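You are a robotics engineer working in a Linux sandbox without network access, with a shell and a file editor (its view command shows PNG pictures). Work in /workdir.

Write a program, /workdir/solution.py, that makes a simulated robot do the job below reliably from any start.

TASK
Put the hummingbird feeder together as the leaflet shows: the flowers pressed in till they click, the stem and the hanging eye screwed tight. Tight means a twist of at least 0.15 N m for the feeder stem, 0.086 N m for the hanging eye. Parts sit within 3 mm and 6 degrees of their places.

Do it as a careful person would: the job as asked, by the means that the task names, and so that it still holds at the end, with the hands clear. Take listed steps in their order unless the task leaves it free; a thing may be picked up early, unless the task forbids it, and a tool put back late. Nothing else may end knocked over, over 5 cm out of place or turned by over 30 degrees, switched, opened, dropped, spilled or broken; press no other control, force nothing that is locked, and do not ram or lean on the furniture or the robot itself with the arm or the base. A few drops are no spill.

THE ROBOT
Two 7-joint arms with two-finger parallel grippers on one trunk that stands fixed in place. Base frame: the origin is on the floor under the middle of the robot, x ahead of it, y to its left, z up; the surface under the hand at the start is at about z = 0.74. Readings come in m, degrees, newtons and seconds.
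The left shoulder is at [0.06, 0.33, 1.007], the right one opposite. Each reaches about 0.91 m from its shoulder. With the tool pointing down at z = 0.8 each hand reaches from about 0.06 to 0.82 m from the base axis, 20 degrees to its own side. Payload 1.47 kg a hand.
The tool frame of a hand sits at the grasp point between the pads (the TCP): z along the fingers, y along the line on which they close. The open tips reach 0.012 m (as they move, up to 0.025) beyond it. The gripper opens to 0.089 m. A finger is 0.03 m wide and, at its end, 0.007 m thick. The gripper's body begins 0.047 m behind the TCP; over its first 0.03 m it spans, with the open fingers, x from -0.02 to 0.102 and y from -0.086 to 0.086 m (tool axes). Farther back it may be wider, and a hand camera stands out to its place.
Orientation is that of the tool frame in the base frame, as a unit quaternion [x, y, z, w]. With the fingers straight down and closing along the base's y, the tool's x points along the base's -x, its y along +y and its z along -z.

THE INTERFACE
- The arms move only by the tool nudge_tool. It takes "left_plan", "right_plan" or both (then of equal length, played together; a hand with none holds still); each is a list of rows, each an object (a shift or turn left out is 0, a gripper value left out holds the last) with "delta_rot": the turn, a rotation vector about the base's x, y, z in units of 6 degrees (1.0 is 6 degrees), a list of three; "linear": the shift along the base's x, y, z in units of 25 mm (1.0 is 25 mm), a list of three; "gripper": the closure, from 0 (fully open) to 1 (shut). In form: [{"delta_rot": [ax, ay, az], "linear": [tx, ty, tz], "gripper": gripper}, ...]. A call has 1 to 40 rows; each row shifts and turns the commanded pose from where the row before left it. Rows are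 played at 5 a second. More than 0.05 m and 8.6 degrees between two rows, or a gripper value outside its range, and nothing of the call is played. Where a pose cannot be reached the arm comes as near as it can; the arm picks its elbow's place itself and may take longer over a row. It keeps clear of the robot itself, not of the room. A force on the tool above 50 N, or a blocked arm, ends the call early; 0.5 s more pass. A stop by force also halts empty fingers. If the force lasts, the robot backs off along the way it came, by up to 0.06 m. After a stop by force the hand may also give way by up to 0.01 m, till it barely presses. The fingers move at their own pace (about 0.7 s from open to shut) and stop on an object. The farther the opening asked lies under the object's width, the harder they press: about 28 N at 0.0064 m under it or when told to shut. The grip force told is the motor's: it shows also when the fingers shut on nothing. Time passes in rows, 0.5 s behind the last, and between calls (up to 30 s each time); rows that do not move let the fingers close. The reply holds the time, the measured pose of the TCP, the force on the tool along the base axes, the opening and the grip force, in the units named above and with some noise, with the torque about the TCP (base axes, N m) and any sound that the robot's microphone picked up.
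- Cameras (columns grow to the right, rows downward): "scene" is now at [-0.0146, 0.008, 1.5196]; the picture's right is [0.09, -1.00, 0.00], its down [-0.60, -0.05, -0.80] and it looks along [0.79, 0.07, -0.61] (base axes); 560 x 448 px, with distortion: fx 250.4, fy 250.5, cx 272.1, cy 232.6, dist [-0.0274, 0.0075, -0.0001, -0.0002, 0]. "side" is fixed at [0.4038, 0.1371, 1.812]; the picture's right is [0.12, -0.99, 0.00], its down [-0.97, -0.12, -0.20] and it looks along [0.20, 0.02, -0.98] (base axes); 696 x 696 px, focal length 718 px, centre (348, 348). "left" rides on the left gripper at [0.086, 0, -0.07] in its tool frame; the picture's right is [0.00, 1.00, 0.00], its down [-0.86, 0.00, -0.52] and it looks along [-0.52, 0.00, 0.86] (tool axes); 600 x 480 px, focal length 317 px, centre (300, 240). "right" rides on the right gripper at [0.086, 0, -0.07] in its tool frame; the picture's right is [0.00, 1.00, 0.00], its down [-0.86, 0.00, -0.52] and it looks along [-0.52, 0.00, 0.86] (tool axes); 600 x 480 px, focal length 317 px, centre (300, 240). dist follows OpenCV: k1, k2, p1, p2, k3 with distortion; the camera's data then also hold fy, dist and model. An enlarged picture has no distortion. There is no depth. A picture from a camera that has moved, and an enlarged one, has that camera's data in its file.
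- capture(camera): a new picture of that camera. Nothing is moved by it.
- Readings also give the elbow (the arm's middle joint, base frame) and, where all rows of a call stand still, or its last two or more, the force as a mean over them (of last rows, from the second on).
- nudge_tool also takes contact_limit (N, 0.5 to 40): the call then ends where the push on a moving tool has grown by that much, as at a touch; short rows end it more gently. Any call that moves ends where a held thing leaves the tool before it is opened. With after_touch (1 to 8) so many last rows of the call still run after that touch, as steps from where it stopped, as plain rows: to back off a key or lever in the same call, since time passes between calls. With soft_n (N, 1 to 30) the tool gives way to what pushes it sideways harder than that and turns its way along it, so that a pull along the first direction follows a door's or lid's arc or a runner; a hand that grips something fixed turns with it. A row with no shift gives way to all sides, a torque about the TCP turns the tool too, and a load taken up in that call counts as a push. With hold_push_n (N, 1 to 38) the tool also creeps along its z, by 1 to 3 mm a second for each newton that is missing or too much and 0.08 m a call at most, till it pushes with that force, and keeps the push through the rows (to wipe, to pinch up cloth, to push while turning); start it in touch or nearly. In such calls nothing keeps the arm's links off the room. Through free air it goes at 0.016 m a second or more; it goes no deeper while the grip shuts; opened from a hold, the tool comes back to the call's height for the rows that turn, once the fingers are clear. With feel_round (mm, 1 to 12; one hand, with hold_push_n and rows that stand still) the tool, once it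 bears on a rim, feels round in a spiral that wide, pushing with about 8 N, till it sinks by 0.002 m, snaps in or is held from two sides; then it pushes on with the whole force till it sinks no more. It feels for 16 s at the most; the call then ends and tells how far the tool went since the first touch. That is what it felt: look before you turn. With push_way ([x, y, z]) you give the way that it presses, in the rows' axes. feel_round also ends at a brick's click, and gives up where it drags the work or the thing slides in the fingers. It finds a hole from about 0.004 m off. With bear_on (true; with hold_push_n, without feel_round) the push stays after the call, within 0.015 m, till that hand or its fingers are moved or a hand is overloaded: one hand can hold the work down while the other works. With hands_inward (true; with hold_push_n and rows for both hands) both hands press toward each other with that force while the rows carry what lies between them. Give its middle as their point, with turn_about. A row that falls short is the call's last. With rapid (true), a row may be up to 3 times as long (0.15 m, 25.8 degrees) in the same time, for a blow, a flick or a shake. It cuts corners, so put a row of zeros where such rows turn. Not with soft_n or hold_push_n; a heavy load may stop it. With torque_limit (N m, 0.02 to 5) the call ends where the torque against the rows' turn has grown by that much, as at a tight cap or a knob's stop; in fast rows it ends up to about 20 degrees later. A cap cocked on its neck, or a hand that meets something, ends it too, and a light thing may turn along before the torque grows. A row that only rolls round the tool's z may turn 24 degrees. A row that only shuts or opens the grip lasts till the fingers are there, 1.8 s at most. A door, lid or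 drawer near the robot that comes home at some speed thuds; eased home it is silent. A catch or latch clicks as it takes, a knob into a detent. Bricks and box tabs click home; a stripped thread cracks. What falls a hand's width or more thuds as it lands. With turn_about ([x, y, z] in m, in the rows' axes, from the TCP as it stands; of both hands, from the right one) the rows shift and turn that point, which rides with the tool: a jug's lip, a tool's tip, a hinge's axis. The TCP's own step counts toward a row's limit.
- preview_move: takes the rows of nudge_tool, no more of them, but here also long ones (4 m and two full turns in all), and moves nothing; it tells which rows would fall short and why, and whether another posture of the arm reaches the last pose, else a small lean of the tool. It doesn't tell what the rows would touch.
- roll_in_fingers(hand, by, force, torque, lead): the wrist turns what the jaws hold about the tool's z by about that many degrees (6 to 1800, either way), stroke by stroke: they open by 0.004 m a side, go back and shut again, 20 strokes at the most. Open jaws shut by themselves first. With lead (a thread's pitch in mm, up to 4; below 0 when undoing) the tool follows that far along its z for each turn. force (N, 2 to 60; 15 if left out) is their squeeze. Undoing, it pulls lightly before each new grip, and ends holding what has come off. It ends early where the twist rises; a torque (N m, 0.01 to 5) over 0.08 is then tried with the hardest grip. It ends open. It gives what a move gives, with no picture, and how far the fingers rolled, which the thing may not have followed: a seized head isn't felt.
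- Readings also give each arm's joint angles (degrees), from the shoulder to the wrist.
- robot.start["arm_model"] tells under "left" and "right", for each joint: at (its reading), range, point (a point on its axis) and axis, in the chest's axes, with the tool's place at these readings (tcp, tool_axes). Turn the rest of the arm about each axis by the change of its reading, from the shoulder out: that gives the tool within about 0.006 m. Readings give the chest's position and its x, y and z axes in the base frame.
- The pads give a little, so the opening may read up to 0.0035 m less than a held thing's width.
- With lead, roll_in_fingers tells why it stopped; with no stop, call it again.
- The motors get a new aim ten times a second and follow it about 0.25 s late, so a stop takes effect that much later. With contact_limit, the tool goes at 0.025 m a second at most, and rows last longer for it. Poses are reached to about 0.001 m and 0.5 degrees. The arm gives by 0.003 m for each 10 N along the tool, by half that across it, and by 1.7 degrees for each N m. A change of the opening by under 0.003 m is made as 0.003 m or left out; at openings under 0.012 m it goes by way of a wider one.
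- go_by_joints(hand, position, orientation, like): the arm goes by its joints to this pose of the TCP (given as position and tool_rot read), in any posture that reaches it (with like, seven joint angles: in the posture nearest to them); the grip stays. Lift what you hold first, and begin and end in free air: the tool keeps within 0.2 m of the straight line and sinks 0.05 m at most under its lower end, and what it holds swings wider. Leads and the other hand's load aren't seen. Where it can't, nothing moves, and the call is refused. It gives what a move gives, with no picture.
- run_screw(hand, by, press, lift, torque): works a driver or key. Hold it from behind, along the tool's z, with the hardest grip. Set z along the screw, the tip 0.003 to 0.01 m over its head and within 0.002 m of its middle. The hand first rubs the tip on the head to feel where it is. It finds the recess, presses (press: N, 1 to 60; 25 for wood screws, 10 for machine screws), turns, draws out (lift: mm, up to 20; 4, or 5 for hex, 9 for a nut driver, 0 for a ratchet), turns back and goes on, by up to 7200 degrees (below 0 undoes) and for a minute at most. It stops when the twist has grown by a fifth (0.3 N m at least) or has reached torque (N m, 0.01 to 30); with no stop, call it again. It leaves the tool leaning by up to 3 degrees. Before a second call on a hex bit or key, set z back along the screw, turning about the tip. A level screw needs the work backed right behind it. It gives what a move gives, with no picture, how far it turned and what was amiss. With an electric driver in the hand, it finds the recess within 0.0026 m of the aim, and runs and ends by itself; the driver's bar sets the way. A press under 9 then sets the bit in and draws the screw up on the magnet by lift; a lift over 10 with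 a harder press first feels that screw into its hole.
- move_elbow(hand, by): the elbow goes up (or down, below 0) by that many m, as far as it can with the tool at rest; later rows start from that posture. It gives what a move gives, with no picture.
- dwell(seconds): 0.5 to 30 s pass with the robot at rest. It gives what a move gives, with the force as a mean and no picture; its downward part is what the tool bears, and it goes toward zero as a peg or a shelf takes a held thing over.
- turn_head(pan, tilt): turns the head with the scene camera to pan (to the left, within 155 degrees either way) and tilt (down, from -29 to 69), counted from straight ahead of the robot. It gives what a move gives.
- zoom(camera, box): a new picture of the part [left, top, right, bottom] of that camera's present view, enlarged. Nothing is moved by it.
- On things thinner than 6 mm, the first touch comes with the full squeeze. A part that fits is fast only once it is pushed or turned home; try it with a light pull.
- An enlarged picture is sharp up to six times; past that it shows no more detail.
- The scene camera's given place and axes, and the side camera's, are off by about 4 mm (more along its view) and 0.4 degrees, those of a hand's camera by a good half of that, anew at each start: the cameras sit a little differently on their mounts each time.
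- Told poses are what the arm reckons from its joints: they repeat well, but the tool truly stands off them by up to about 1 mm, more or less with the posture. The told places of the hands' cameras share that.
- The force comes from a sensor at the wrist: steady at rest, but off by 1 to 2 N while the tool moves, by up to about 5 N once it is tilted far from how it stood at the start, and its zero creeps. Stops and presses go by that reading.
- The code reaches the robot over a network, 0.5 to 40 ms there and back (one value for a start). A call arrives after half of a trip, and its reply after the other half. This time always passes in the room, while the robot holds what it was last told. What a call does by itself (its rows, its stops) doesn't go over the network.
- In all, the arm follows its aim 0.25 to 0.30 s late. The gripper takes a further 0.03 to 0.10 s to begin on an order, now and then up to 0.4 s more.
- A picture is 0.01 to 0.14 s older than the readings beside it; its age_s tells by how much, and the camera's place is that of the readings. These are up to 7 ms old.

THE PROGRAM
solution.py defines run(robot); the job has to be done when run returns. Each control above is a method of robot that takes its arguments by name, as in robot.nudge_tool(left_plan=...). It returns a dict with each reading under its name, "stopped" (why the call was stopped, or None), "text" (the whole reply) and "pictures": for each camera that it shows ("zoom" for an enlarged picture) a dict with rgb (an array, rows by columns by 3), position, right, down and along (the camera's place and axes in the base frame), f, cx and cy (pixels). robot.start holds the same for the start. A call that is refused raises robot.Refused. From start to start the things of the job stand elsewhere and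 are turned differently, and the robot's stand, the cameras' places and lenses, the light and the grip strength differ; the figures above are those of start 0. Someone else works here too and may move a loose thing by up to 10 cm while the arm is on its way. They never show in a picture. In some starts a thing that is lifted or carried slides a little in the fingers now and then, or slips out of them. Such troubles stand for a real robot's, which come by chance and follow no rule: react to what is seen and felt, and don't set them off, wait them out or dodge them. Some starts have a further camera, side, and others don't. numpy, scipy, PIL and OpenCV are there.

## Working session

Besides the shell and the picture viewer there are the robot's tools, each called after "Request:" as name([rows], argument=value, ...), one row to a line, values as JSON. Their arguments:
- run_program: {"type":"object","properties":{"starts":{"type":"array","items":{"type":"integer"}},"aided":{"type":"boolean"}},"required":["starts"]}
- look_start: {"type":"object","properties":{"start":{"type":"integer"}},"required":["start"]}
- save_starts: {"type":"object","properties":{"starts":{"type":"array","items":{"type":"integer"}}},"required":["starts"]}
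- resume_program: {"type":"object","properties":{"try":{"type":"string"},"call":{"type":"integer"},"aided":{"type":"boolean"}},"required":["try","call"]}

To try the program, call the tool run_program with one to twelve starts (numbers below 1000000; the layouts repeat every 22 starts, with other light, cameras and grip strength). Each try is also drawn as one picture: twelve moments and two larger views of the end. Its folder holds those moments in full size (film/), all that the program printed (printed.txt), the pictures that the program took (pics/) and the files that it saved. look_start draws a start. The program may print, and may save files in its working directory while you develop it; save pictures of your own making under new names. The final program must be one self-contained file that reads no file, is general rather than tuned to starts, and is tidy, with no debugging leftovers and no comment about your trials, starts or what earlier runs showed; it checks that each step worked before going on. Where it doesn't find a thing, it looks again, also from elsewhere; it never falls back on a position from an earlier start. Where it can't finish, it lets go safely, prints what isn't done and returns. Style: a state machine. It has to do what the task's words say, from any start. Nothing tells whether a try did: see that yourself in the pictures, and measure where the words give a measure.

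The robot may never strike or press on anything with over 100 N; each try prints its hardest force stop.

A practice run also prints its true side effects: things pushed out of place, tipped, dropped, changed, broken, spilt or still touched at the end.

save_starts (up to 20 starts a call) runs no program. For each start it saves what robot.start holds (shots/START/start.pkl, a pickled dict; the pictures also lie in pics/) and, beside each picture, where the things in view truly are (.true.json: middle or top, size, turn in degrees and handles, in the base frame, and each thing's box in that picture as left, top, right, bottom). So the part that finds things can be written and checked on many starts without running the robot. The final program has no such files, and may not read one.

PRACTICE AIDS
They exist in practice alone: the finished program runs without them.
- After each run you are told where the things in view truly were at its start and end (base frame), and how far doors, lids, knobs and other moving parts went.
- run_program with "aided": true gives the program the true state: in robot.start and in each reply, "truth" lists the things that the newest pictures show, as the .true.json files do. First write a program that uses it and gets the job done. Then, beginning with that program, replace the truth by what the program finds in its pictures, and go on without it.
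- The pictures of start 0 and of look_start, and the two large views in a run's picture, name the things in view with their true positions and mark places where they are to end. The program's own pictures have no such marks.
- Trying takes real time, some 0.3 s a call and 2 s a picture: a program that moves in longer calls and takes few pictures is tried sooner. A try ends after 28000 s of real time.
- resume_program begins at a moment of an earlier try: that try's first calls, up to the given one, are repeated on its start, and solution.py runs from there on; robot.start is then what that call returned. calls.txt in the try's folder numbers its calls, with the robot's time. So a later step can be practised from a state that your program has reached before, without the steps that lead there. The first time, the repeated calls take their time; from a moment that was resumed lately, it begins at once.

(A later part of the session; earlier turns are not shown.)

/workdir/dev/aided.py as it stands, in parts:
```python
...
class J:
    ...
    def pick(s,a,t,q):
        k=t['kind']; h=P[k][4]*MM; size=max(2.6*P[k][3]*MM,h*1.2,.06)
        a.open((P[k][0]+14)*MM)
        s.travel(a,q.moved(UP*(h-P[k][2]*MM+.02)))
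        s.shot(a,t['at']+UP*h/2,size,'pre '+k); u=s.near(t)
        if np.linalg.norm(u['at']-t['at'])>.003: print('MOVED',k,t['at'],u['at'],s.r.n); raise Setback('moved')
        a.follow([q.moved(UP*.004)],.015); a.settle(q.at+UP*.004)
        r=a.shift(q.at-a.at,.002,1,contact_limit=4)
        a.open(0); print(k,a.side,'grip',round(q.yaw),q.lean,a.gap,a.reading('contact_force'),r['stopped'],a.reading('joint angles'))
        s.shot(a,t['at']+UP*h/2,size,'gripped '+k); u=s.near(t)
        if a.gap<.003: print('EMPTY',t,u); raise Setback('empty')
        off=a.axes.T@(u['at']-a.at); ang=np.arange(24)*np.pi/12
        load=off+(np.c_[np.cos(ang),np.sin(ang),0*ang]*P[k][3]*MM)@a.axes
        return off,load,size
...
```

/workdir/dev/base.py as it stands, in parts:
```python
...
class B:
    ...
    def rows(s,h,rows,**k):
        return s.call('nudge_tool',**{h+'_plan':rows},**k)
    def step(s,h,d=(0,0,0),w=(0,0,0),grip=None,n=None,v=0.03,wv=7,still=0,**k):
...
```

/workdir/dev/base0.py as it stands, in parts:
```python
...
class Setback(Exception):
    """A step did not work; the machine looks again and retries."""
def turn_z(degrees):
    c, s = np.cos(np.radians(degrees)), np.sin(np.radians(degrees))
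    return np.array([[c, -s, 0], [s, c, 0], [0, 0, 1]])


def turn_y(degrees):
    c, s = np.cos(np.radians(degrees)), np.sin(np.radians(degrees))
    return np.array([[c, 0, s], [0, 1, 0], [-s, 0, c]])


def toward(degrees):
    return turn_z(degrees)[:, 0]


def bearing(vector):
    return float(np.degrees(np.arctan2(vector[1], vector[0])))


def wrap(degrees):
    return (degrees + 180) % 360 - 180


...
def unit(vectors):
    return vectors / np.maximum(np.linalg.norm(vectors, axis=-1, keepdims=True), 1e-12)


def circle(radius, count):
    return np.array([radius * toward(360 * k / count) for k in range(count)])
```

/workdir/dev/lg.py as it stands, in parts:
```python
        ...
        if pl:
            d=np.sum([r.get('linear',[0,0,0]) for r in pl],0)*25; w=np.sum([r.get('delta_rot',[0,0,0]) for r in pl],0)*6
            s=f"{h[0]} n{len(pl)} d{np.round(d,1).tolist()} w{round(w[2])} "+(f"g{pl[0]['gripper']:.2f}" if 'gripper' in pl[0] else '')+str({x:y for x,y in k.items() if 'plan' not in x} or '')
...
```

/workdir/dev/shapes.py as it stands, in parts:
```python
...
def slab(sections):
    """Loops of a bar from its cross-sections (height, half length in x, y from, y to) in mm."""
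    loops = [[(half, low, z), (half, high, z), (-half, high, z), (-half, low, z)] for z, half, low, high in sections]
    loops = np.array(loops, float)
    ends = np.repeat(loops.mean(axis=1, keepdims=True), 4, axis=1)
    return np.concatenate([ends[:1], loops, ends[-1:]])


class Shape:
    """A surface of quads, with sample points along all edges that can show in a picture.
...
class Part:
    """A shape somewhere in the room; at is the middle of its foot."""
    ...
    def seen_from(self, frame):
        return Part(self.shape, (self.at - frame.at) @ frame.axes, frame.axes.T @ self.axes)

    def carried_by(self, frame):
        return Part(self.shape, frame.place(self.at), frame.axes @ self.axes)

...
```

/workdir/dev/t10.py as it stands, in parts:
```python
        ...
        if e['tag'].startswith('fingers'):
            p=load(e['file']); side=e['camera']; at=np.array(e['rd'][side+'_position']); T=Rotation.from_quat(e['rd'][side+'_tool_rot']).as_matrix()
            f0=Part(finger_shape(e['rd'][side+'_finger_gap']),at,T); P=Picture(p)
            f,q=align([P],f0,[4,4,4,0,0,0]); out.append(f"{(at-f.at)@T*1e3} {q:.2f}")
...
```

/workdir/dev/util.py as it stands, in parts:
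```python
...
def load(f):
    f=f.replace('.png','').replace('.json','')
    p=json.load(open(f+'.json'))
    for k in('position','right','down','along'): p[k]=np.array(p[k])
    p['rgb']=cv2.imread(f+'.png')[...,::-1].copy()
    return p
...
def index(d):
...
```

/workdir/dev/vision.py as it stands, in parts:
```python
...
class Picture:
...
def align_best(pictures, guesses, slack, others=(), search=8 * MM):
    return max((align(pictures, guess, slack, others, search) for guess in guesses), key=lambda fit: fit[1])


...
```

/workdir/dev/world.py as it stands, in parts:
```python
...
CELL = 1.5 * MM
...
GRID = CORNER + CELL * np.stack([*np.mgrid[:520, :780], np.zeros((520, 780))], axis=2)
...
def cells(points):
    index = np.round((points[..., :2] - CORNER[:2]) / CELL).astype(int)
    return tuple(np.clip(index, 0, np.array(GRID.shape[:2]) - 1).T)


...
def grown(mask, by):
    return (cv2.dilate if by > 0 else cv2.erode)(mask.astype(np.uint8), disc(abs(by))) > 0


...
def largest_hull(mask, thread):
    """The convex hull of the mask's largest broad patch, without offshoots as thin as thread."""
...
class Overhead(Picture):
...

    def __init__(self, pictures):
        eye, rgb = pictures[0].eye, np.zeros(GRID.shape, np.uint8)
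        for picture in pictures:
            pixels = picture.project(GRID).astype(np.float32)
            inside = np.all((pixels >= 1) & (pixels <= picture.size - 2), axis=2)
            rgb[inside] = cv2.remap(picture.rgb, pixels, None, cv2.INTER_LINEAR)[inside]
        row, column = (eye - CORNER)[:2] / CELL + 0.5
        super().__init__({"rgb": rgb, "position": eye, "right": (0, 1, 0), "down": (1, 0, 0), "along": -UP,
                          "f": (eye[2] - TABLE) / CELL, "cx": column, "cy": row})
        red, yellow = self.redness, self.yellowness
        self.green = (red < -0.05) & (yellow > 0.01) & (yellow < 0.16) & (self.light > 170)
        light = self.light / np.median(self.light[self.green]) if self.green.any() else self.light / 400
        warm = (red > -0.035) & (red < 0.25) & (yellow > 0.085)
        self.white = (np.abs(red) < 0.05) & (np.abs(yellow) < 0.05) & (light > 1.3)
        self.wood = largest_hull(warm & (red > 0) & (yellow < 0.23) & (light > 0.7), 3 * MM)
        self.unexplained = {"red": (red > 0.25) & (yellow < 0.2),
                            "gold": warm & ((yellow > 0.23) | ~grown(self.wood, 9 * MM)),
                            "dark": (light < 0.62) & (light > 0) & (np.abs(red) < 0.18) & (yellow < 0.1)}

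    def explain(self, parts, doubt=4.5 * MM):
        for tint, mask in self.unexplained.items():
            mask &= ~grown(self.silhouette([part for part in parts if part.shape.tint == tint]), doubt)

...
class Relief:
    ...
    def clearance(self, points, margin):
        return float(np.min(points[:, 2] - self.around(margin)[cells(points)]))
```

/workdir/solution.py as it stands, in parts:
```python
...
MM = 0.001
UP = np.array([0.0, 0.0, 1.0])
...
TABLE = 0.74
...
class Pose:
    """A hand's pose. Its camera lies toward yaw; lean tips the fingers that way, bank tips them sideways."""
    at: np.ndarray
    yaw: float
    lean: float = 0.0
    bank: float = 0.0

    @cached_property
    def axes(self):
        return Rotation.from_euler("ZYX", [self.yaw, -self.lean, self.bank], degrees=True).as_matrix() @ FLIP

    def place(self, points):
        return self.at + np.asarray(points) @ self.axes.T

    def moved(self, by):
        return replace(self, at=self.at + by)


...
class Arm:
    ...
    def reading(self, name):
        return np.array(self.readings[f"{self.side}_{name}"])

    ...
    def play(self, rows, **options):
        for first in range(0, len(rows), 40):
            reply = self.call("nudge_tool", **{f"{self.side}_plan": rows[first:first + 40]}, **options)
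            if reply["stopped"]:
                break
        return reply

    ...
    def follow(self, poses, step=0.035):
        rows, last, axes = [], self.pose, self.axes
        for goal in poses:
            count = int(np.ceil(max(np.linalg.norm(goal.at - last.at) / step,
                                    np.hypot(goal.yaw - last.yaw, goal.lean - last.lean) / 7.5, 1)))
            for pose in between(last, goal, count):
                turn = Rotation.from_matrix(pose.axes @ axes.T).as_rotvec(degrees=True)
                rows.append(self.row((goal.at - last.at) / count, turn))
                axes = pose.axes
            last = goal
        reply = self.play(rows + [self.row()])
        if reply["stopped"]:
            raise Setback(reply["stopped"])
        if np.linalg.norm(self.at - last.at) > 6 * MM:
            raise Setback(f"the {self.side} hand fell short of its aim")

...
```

View /workdir/v/m.png

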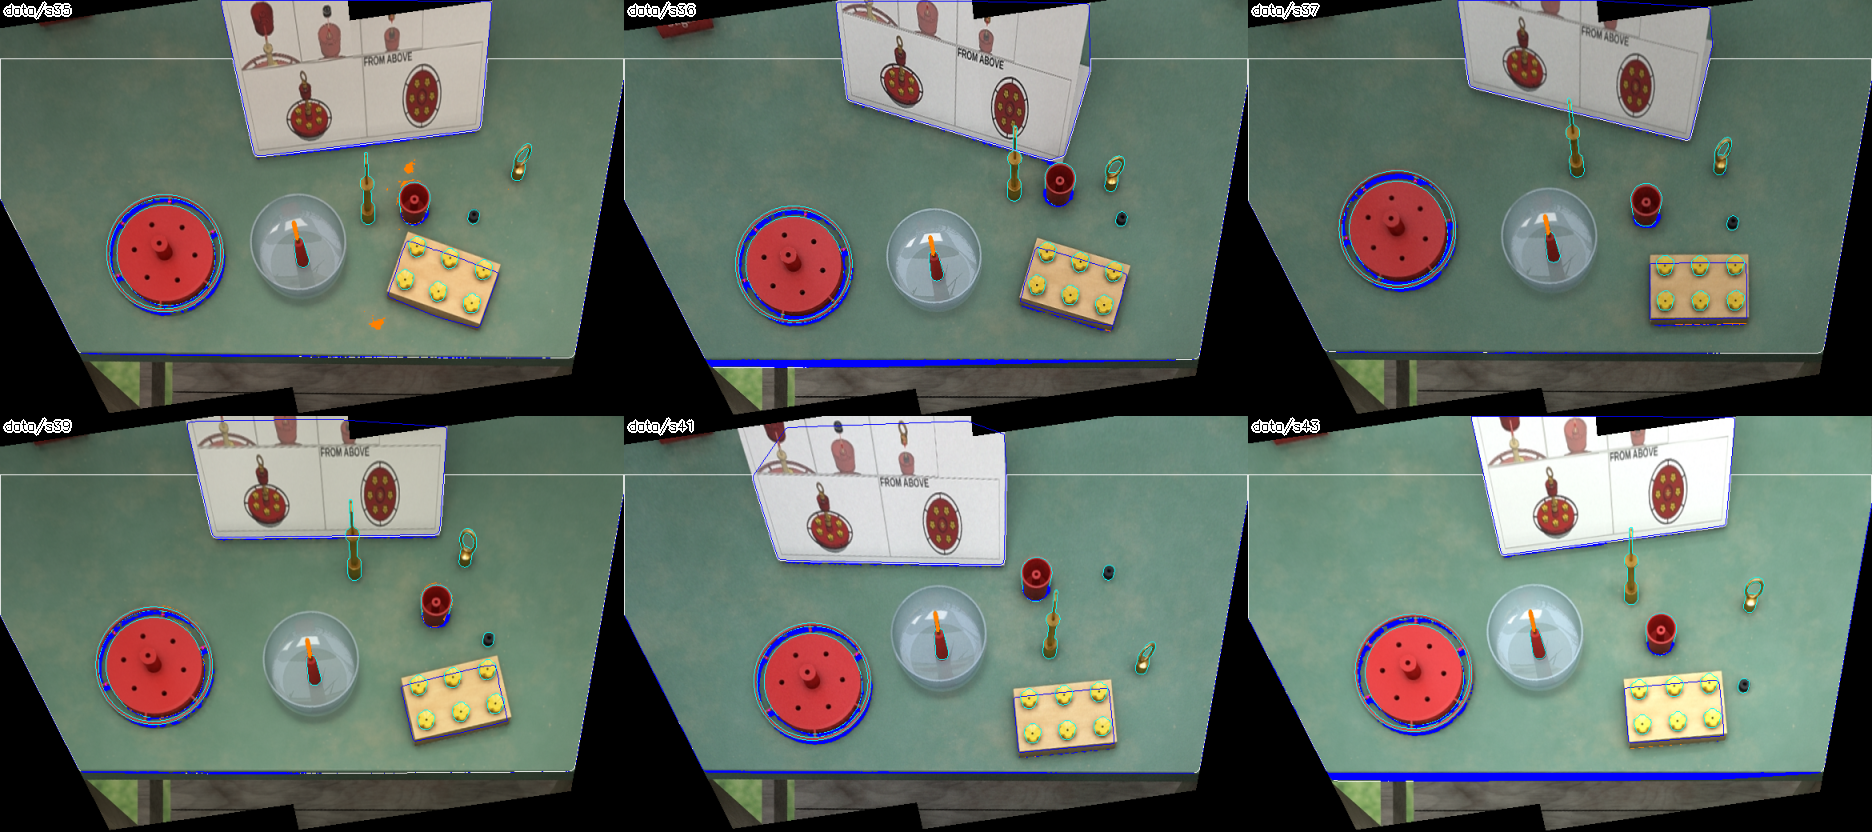

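```bash
cd /workdir; python - <<'E'
s=open('dev/world.py').read()
a=s.index("        red, yellow = self.redness, self.yellowness\n"); b=s.index("    def explain(")
s=s[:a]+'''        self.green = (self.redness < -0.04) & (np.abs(self.yellowness - 0.07) < 0.08) & (self.light > 170)
        if not self.green.any():
            raise Setback("the table is not in view")
        red, yellow = (channel - np.median(channel[self.green]) + usual
                       for channel, usual in ((self.redness, -0.125), (self.yellowness, 0.06)))
        light = self.light / np.median(self.light[self.green])
        warm = (red > -0.04) & (red < 0.25) & (yellow > 0.085)
        gold = warm & (yellow > 0.23)
        self.white = (np.abs(red) < 0.05) & (np.abs(yellow) < 0.05) & (light > 1.3)
        self.wood = largest_hull(warm & ~gold & (red > 0) & (light > 0.7), 3 * MM)
        self.unexplained = {"red": (red > 0.25) & (yellow < 0.2),
                            "gold": gold | (warm & grown(gold, 9 * MM) & ~grown(self.wood, 6 * MM)),
                            "dark": (light < 0.62) & (light > 0) & (np.abs(red) < 0.18) & (yellow < 0.1)}

'''+s[b:]
open('dev/world.py','w').write(s)
E
python dev/t9.py | cut -c1-200
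cat > dev/motion.py <<'E'


# ---------------------------------------------------------------- The arms

FULL_GAP = 0.0889
FLIP = np.diag([1.0, -1.0, -1.0])
SHOULDER = {"left": np.array([0.06, 0.33, 1.007]), "right": np.array([0.06, -0.33, 1.007])}
WRIST_REACH, WRIST_BACK, WRIST_ASIDE = 0.643, 0.247, 0.076
YAW_RANGE = 120


@dataclass(eq=False)
class Pose:
    """A hand's pose. Its camera lies toward yaw; lean tips the fingers that way, bank tips them sideways."""
    at: np.ndarray
    yaw: float
    lean: float = 0.0
    bank: float = 0.0

    @cached_property
    def axes(self):
        return Rotation.from_euler("ZYX", [self.yaw, -self.lean, self.bank], degrees=True).as_matrix() @ FLIP

    def place(self, points):
        return self.at + np.asarray(points) @ self.axes.T

    def moved(self, by):
        return replace(self, at=self.at + by)

    def swing(self, other):
        return float(np.linalg.norm([other.yaw - self.yaw, other.lean - self.lean, other.bank - self.bank]))

    def steps_to(self, other, count):
        ends = [np.r_[pose.at, pose.yaw, pose.lean, pose.bank] for pose in (self, other)]
        return [Pose(row[:3], *row[3:]) for row in np.linspace(*ends, count + 1)[1:]]


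PARKED = {"left": Pose(np.array([0.36, 0.62, 0.97]), 30), "right": Pose(np.array([0.42, -0.45, 0.97]), 0)}


def tip_reach(gap):
    """How far the fingertips reach beyond the TCP; they swing on an arc as they close."""
    aside = 0.0355 - (FULL_GAP - gap) / 2
    return float(np.sqrt(0.055 ** 2 - aside ** 2)) - 0.030


def finger_shape(gap):
    half, tip = gap / 2 / MM + 0.15, tip_reach(gap) / MM - 1.3
    corners = ((37.3, 11.9), (36.4, 14.1), (34.2, 15), (3.1, 15), (0.9, 14.1), (0, 11.9))
    pad = slab([(tip - back, width, half, half + 2.1) for back, width in corners])
    plate = slab([(tip - back, 15, half + 2.1, half + 7.3) for back in (37.3, 0)])
    return Shape("dark", *(body @ turn_z(angle) for body in (pad, plate) for angle in (0, 180)))


@lru_cache
def hand_points(gap):
    """Points on the fingers, the gripper's body, its camera and the wrist, in the tool frame."""
    half, tip = gap / 2 / MM, tip_reach(gap) / MM
    finger = np.array([(half, tip), (half + 7, tip), (half + 13, tip - 10), (half + 13, tip - 25),
                       (half + 19, tip - 42), (55 + 0.73 * half, -36 - 0.75 * half)])
    points = [(x, side * y, z) for start, end in zip(finger, finger[1:]) for y, z in np.linspace(start, end, 5)
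              for side in (-1, 1) for x in np.linspace(-15, 15, 5)]
    points += [(x * width, y, z) for z, width in ((-48, 25), (-64, 27), (-80, 29), (-98, 31), (-115, 34), (-150, 38))
               for x in np.linspace(-1, 1, 7) for y in np.linspace(-52, 52, 13)]
    points += [(x, y, z) for y in np.linspace(-16, 16, 5)
               for x, z in ((-55, -82), (-55, -102), (-55, -122), (50, -108), (63, -100), (76, -78), (96, -64), (112, -86))]
    points += [(x, y, z) for x, y, _ in circle(48, 24) for z in range(-270, -169, 20)]
    return np.array(points) * MM


def row(shift=(0, 0, 0), turn=(0, 0, 0)):
    return {"linear": [float(value) / 0.025 for value in shift], "delta_rot": [float(value) / 6 for value in turn]}


class Arm:
    def __init__(self, robot, readings, side):
        self.robot, self.readings, self.side = robot, readings, side
        self.first_view, self.first_pose = Picture(robot.start["pictures"][side]), self.pose
        self.camera_offset = None

    def call(self, control, **arguments):
        reply = getattr(self.robot, control)(**arguments)
        self.readings.update(reply)
        return reply

    def reading(self, name):
        return np.array(self.readings[f"{self.side}_{name}"])

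    @property
    def at(self):
        return self.reading("position")

    @property
    def gap(self):
        return float(self.reading("finger_gap"))

    @property
    def pose(self):
        yaw, pitch, bank = (Rotation.from_quat(self.reading("tool_rot")) * Rotation.from_matrix(FLIP)).as_euler(
            "ZYX", degrees=True)
        near = self.heading(self.at) + self.reading("joint angles")[6] * (1 if self.side == "left" else -1)
        return Pose(self.at, near + wrap(yaw - near), -pitch, bank)

    @property
    def fingers(self):
        return Part(finger_shape(self.gap), self.at, self.pose.axes)

    def heading(self, point):
        return bearing(point - SHOULDER[self.side])

    def spare_reach(self, pose):
        along, out = pose.axes[:, 2], pose.at - SHOULDER[self.side]
        wrist = out - WRIST_BACK * along - WRIST_ASIDE * unit(out - along * (out @ along))
        return WRIST_REACH - float(np.linalg.norm(wrist))

    def within_reach(self, pose):
        for _ in range(200):
            if self.spare_reach(pose) >= 0:
                break
            pose = pose.moved(-2 * MM * toward(self.heading(pose.at)))
        return pose

    def play(self, rows, **options):
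        for first in range(0, len(rows), 40):
            reply = self.call("nudge_tool", **{f"{self.side}_plan": rows[first:first + 40]}, **options)
            if reply["stopped"]:
                break
        return reply

    def shift(self, by, step=0.02, rest=0, **options):
        count = max(1, int(np.ceil(np.linalg.norm(by) / step)))
        return self.play([row(np.asarray(by) / count)] * count + [row()] * rest, **options)

    def roll(self, degrees, step=22, **options):
        count = max(1, int(np.ceil(abs(degrees) / step)))
        return self.play([row(turn=UP * degrees / count)] * count, **options)

    def open(self, gap):
        return self.play([{"gripper": float(np.clip(1 - gap / FULL_GAP, 0, 1))}])

    def rows_through(self, poses, step, swing):
        rows, last = [], self.pose
        for goal in poses:
            count = int(np.ceil(max(np.linalg.norm(goal.at - last.at) / step, last.swing(goal) / swing) - 0.01))
            for pose in last.steps_to(goal, count):
                rows.append(row(pose.at - last.at, Rotation.from_matrix(pose.axes @ last.axes.T).as_rotvec(degrees=True)))
                last = pose
        return rows

    def can_follow(self, poses):
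        reply = self.robot.preview_move(**{f"{self.side}_plan": self.rows_through(poses, 1.0, 60)})
        return "fall short" not in reply["text"]

    def follow(self, poses, step=0.02):
        reply = self.play(self.rows_through(poses, step, 7.5) + [row()])
        if reply["stopped"]:
            raise Setback(reply["stopped"])
        if np.linalg.norm(self.at - poses[-1].at) > 6 * MM:
            raise Setback(f"the {self.side} hand fell short of its aim")

    def travel(self, goal, relief, load=None):
        """Goes to the goal over everything that stands in the way."""
        points, start = hand_points(self.gap), self.pose
        if load is not None:
            points = np.vstack([points, load.corners])
        for height in np.arange(min(start.at[2], goal.at[2]), 1.12, 0.01):
            up, over = (self.within_reach(pose.moved(UP * max(0, height - pose.at[2]))) for pose in (start, goal))
            if all(relief.clearance(pose.place(points), 15 * MM) > 11 * MM for pose in [up, *up.steps_to(over, 30)]):
                break
        self.follow([up, over, goal], 0.035 if load is None else 0.02)

    def settle(self, point):
        for _ in range(5):
            miss = point - self.at
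            if np.hypot(*miss[:2]) < 0.4 * MM and abs(miss[2]) < 0.7 * MM:
                break
            self.shift(0.7 * miss, rest=1)

    def look(self, points, margin):
        """A picture from the hand's camera, enlarged on the points."""
        pose = self.pose
        box = self.first_view.box(self.first_pose.place((points - pose.at) @ pose.axes), margin)
        data = self.call("zoom", camera=self.side, box=box)["pictures"]["zoom"]
        return Picture(data, 0.0 if self.camera_offset is None else pose.axes @ self.camera_offset)

    def calibrate(self):
        """Finds how the hand's camera really sits, from where it shows the fingers."""
        self.open(0.044)
        picture = self.look(self.fingers.corners, 8 * MM)
        fingers = self.fingers
        ray = unit(fingers.middle - picture.eye)
        seen, support = align_best([picture], [fingers.moved(ray * MM * k) for k in (0, -4, 4)], (4, 4, 4, 0, 0, 0))
        if support < 0.3:
            raise Setback(f"the {self.side} camera does not show its fingers clearly")
        self.camera_offset = (fingers.at - seen.at) @ fingers.axes
E
cat > dev/plan.py <<'E'


# ---------------------------------------------------------------- Planning a move

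PLAY = 14 * MM
LEANS = range(-64, 65, 4)
NEARLY_UPRIGHT = 6


@dataclass(eq=False)
class Move:
    """One part's way from where it is to its seat, or (with no seat) to a better place on the table."""
    kind: Kind
    arm: Arm
    part: Part
    grip: Pose
    goal: Pose
    seat: Part = None

    @property
    def hover(self):
        return hover_over(self.grip, self.part, self.kind)


def hover_over(pose, part, kind):
    """The pose raised till the fingertips are clear of the part."""
    return pose.moved(UP * (part.corners[:, 2].max() - pose.place(hand_points(kind.span))[:, 2].min() + 16 * MM))


def holding(held, foot, yaw, tilt=0.0):
    """The hand's pose that has the held part's foot at that point and its axis so far from upright."""
    x, y, z = FLIP @ held.axes[:, 2]
    lean = np.degrees(np.arctan2(x, z))
    pose = Pose(foot, yaw, lean - np.sign(lean) * tilt, np.degrees(np.arctan(y / z)) if z > 0.5 else 0.0)
    return pose.moved(-pose.axes @ held.at)


def overhang(kind, tilt):
    """How far the fingertips may reach below the grip of a part that rests with this tilt."""
    if tilt < NEARLY_UPRIGHT:
        return kind.grip - kind.floor
    up = turn_y(tilt)[2]
    return min(kind.grip * up[2] - float(np.min(kind.shape.corners @ up)) - 2 * MM, 20 * MM)


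@lru_cache(maxsize=None)
def spot_on_pad(*limits):
    """The best place (off the middle, back from the tip) of the grip on a pad, given pairs of lean and overhang."""
    aside, back = np.mgrid[-12:12.1:0.5, 1.5:15:0.25] * MM
    hold = (15 * MM - np.abs(aside)) * back
    for lean, allowed in limits:
        sin, cos = np.sin(np.radians(lean)), np.cos(np.radians(lean))
        hold *= back * cos + 15 * MM * abs(sin) + aside * sin <= allowed + 1e-6
    best = np.argmax(hold)
    return (aside.flat[best], back.flat[best]) if hold.any() else None


def ease(arm, pose, raised, kind, relief):
    """The cost of working at a pose: low when it is well within reach, roomy and not twisted; inf when impossible."""
    reach = min(arm.spare_reach(pose), arm.spare_reach(pose.moved(UP * raised)))
    if reach < 0 or abs(pose.lean) > 76:
        return np.inf
    points = pose.place(hand_points(kind.span + PLAY))
    tight = sum(relief.clearance(points, margin * MM) < -0.5 * MM for margin in (3, 6, 9, 15))
    if tight == 4:
        return np.inf
    return abs(pose.lean) + 0.03 * abs(pose.yaw - arm.heading(pose.at)) + 5 * tight ** 2 + 600 * max(0, 0.015 - reach)


def grip_yaws(arm, kind, part, to_seat):
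    heading = arm.heading(part.at)
    if NEARLY_UPRIGHT < part.tilt < 180 - NEARLY_UPRIGHT:
        yaws = bearing(part.axes[:, 2]) + np.array([0, 180])
    elif kind is EYE:
        yaws = part.yaw + np.arange(0, 360, 180 if to_seat else 90)
    else:
        yaws = heading + np.arange(-YAW_RANGE, YAW_RANGE + 1, 15)
    return [heading + wrap(yaw - heading) for yaw in yaws if abs(wrap(yaw - heading)) < YAW_RANGE + 1]


def grips(arms, kind, part, end_tilt, to_seat, relief):
    """The ways to take the part so that it can be put down with that tilt, the easiest first."""
    found, limits = [], [round(overhang(kind, tilt), 4) for tilt in (part.tilt, end_tilt)]
    for arm in arms:
        for yaw in grip_yaws(arm, kind, part, to_seat):
            for lean in LEANS:
                grip = Pose(part.place(UP * kind.grip), yaw, lean)
                end_lean = round(holding(part.seen_from(grip), grip.at, yaw, end_tilt).lean)
                if abs(end_lean) > (kind.lean + 3 if to_seat else 76):
                    continue
                spot = spot_on_pad((lean, limits[0]), (end_lean, limits[1]))
                if spot:
                    grip = grip.moved(-grip.axes @ [spot[0], 0, tip_reach(kind.span) - spot[1]])
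                    cost = ease(arm, grip, np.ptp(part.corners[:, 2]) - kind.floor + 16 * MM, kind, relief)
                    found.append((cost + abs(end_lean) / 2, arm, grip))
    return [entry[1:] for entry in sorted(found, key=lambda entry: entry[0]) if entry[0] < np.inf]


def seat_goals(arm, kind, held, seats, relief):
    for seat in seats:
        for turn in [90] if kind.twist else range(-90, 91, 15):
            goal = holding(held, seat.at, arm.heading(seat.at) + turn)
            cost = ease(arm, goal, TABLE + kind.entry + 20 * MM - seat.at[2], kind, relief)
            yield cost, goal, seat


def table_goals(arm, kind, held, tilt, spots, relief):
    for awkward, spot in spots:
        for turn in range(-YAW_RANGE, YAW_RANGE + 1, 30):
            goal = holding(held, spot, arm.heading(spot) + turn, tilt)
            part = held.carried_by(goal)
            goal = goal.moved(np.r_[(spot - part.middle)[:2], TABLE - part.corners[:, 2].min()])
            top_away = part.axes[:, 2] @ toward(bearing(spot - SHOULDER["left"]))
            yield ease(arm, goal, 40 * MM, kind, relief) + awkward + 60 * top_away, goal, None


def free_spots(kind, part, table, relief):
    """Spots on the table where the left hand could take the part easily, with their costs."""
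    room = cv2.distanceTransform((table & (relief.heights < TABLE + MM)).astype(np.uint8), cv2.DIST_L2, 5) * CELL
    spots, room = GRID[::14, ::14].reshape(-1, 3), room[::14, ::14].ravel() - np.linalg.norm(kind.shape.corners[:, :2], axis=1).max()
    far = np.linalg.norm((spots - SHOULDER["left"])[:, :2], axis=1)
    inland = grown(table, -45 * MM)[cells(spots)]
    costs = 60 * np.linalg.norm(spots - part.at, axis=1) - 600 * np.minimum(room, 0.06)
    good = np.flatnonzero(inland & (room > 12 * MM) & (far < (0.685 if part.tilt < NEARLY_UPRIGHT else 0.62)))
    return [(costs[k], spots[k]) for k in good[np.argsort(costs[good])][:40]]


def plan_move(arms, kind, part, relief, seats=(), table=None):
    """Plans the part's move to one of the seats or, given the table, to a better place on it. None if there is no way."""
    if seats:
        tilts = [0]
    else:
        spots = free_spots(kind, part, table, relief)
        tilts = [tilt for tilt in ((49, 70, 90) if kind is FLOWER else (0, 90)) if tilt < part.tilt + 25]
    for tilt in tilts:
        for arm, grip in grips(arms, kind, part, tilt, bool(seats), relief)[:24]:
            held = part.seen_from(grip)
            goals = seat_goals(arm, kind, held, seats, relief) if seats else table_goals(arm, kind, held, tilt, spots, relief)
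            cost, goal, seat = min(goals, key=lambda entry: entry[0], default=(np.inf, None, None))
            if cost < np.inf:
                move = Move(kind, arm, part, grip, goal, seat)
                if arm.can_follow([move.hover, grip, move.hover, goal.moved(UP * 20 * MM), goal]):
                    return move
    return None
E
```

```text
data/s22 12 0.9s [-11.37  -4.64] co0.87/3 mo0.84/3 ba0.77/0 fl0.90/4 fl0.89/4 fl0.89/3 fl0.89/4 fl0.88/3 fl0.87/3 st0.92/2 ey0.84/3(3) se0.86/3
data/s23 12 0.9s [-0.02 -0.23] co0.91/1 mo0.85/4 ba0.83/0 fl0.89/2 fl0.89/2 fl0.88/2 fl0.87/2 fl0.87/1 fl0.86/1 st0.95/2 ey0.86/5(11) se0.93/4
data/s28 12 0.9s [ -8.82 -11.06] co0.88/2 mo0.86/3 ba0.82/0 fl0.93/4 fl0.92/5 fl0.91/4 fl0.91/4 fl0.91/4 fl0.90/4 st0.95/2 ey0.89/4(-4) se0.90/5
data/s30 12 0.8s [  4.33 -10.11] co0.92/2 mo0.89/4 ba0.81/0 fl0.92/2 fl0.92/3 fl0.91/1 fl0.90/2 fl0.90/2 fl0.90/1 st0.87/3 ey0.89/7(-3) se0.92/2
data/s32 12 1.0s [ 7.31 -0.93] co0.90/1 mo0.87/2 ba0.80/0 fl0.93/3 fl0.93/3 fl0.93/2 fl0.92/2 fl0.92/2 fl0.92/1 st0.93/1 ey0.86/4(6) se0.89/2
data/s33 12 0.9s [10.89 -3.61] co0.89/5 mo0.90/4 ba0.84/0 fl0.93/4 fl0.92/5 fl0.92/4 fl0.90/3 fl0.90/3 fl0.89/4 st0.94/4 ey0.92/7(-3) se0.89/3
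data/s35 12 0.8s [ 6.77 -8.16] co0.92/2 mo0.85/3 ba0.82/0 fl0.94/4 fl0.93/6 fl0.92/5 fl0.92/4 fl0.91/3 fl0.91/4 st0.96/1 ey0.89/3(3) se0.91/5
data/s36 12 0.8s [-6.03 -2.2 ] co0.89/2 mo0.87/3 ba0.83/0 fl0.94/4 fl0.94/4 fl0.94/4 fl0.94/3 fl0.93/2 fl0.91/3 st0.94/2 ey0.90/2(-1) se0.90/4
data/s37 12 0.9s [ 9.59 -1.65] co0.91/4 mo0.87/0 ba0.78/0 fl0.94/1 fl0.93/1 fl0.92/1 fl0.92/0 fl0.91/1 fl0.90/1 st0.94/3 ey0.88/1(7) se0.91/1
data/s39 12 0.9s [ 6.34 -1.78] co0.91/1 mo0.87/2 ba0.81/0 fl0.93/2 fl0.92/1 fl0.92/2 fl0.91/2 fl0.90/1 fl0.88/2 st0.90/1 ey0.87/3(-6) se0.91/2
data/s41 12 0.9s [ 3.79 -5.24] co0.91/2 mo0.87/1 ba0.81/0 fl0.89/2 fl0.89/3 fl0.89/2 fl0.87/2 fl0.87/1 fl0.86/3 st0.92/1 ey0.83/1(0) se0.91/2
data/s43 12 1.0s [3.86 4.66] co0.92/3 mo0.87/2 ba0.81/0 fl0.82/3 fl0.82/3 fl0.81/3 fl0.81/2 fl0.80/3 fl0.80/2 st0.95/1 ey0.86/1(-1) se0.86/3
data/a2 12 0.9s [-8.89  1.28] co0.89/2 mo0.86/3 ba0.79/0 fl0.94/2 fl0.94/1 fl0.93/1 fl0.93/1 fl0.92/1 fl0.92/1 st0.98/1 ey0.94/1(0) se0.93/2
data/a3 12 0.8s [4.76 5.84] co0.91/3 mo0.85/1 ba0.82/0 fl0.87/2 fl0.86/2 fl0.85/1 fl0.85/1 fl0.83/2 fl0.82/2 st0.97/1 ey0.85/0(9) se0.92/2
data/a4 12 0.8s [-1.2   2.22] co0.91/1 mo0.87/1 ba0.80/0 fl0.92/2 fl0.92/2 fl0.91/1 fl0.90/2 fl0.90/2 fl0.89/2 st0.97/2 ey0.89/3(2) se0.88/2
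data/a5 12 0.8s [-1.94 -3.54] co0.91/4 mo0.88/2 ba0.80/0 fl0.94/2 fl0.94/3 fl0.93/2 fl0.92/2 fl0.91/3 fl0.90/1 st0.90/0 ey0.87/2(1) se0.92/3
data/a7 12 0.9s [0.34 0.35] co0.91/1 mo0.88/1 ba0.83/0 fl0.95/1 fl0.95/1 fl0.94/0 fl0.94/1 fl0.94/1 fl0.93/1 st0.91/2 ey0.87/2(2) se0.93/0
data/a9 12 0.8s [-9.94 -8.63] co0.91/2 mo0.87/1 ba0.80/0 fl0.97/1 fl0.95/2 fl0.95/1 fl0.95/1 fl0.95/1 fl0.94/1 st0.96/0 ey0.92/2(2) se0.90/0
data/a12 12 0.9s [-0.14 -3.17] co0.91/2 mo0.87/4 ba0.82/0 fl0.85/3 fl0.84/4 fl0.83/3 fl0.82/5 fl0.81/4 fl0.81/4 st0.97/2 ey0.88/3(-4) se0.88/5
data/a16 12 0.9s [-10.72  -2.06] co0.90/2 mo0.83/1 ba0.84/0 fl0.92/2 fl0.91/2 fl0.90/2 fl0.90/2 fl0.90/2 fl0.89/2 st0.95/3 ey0.86/1(-4) se0.95/1
```

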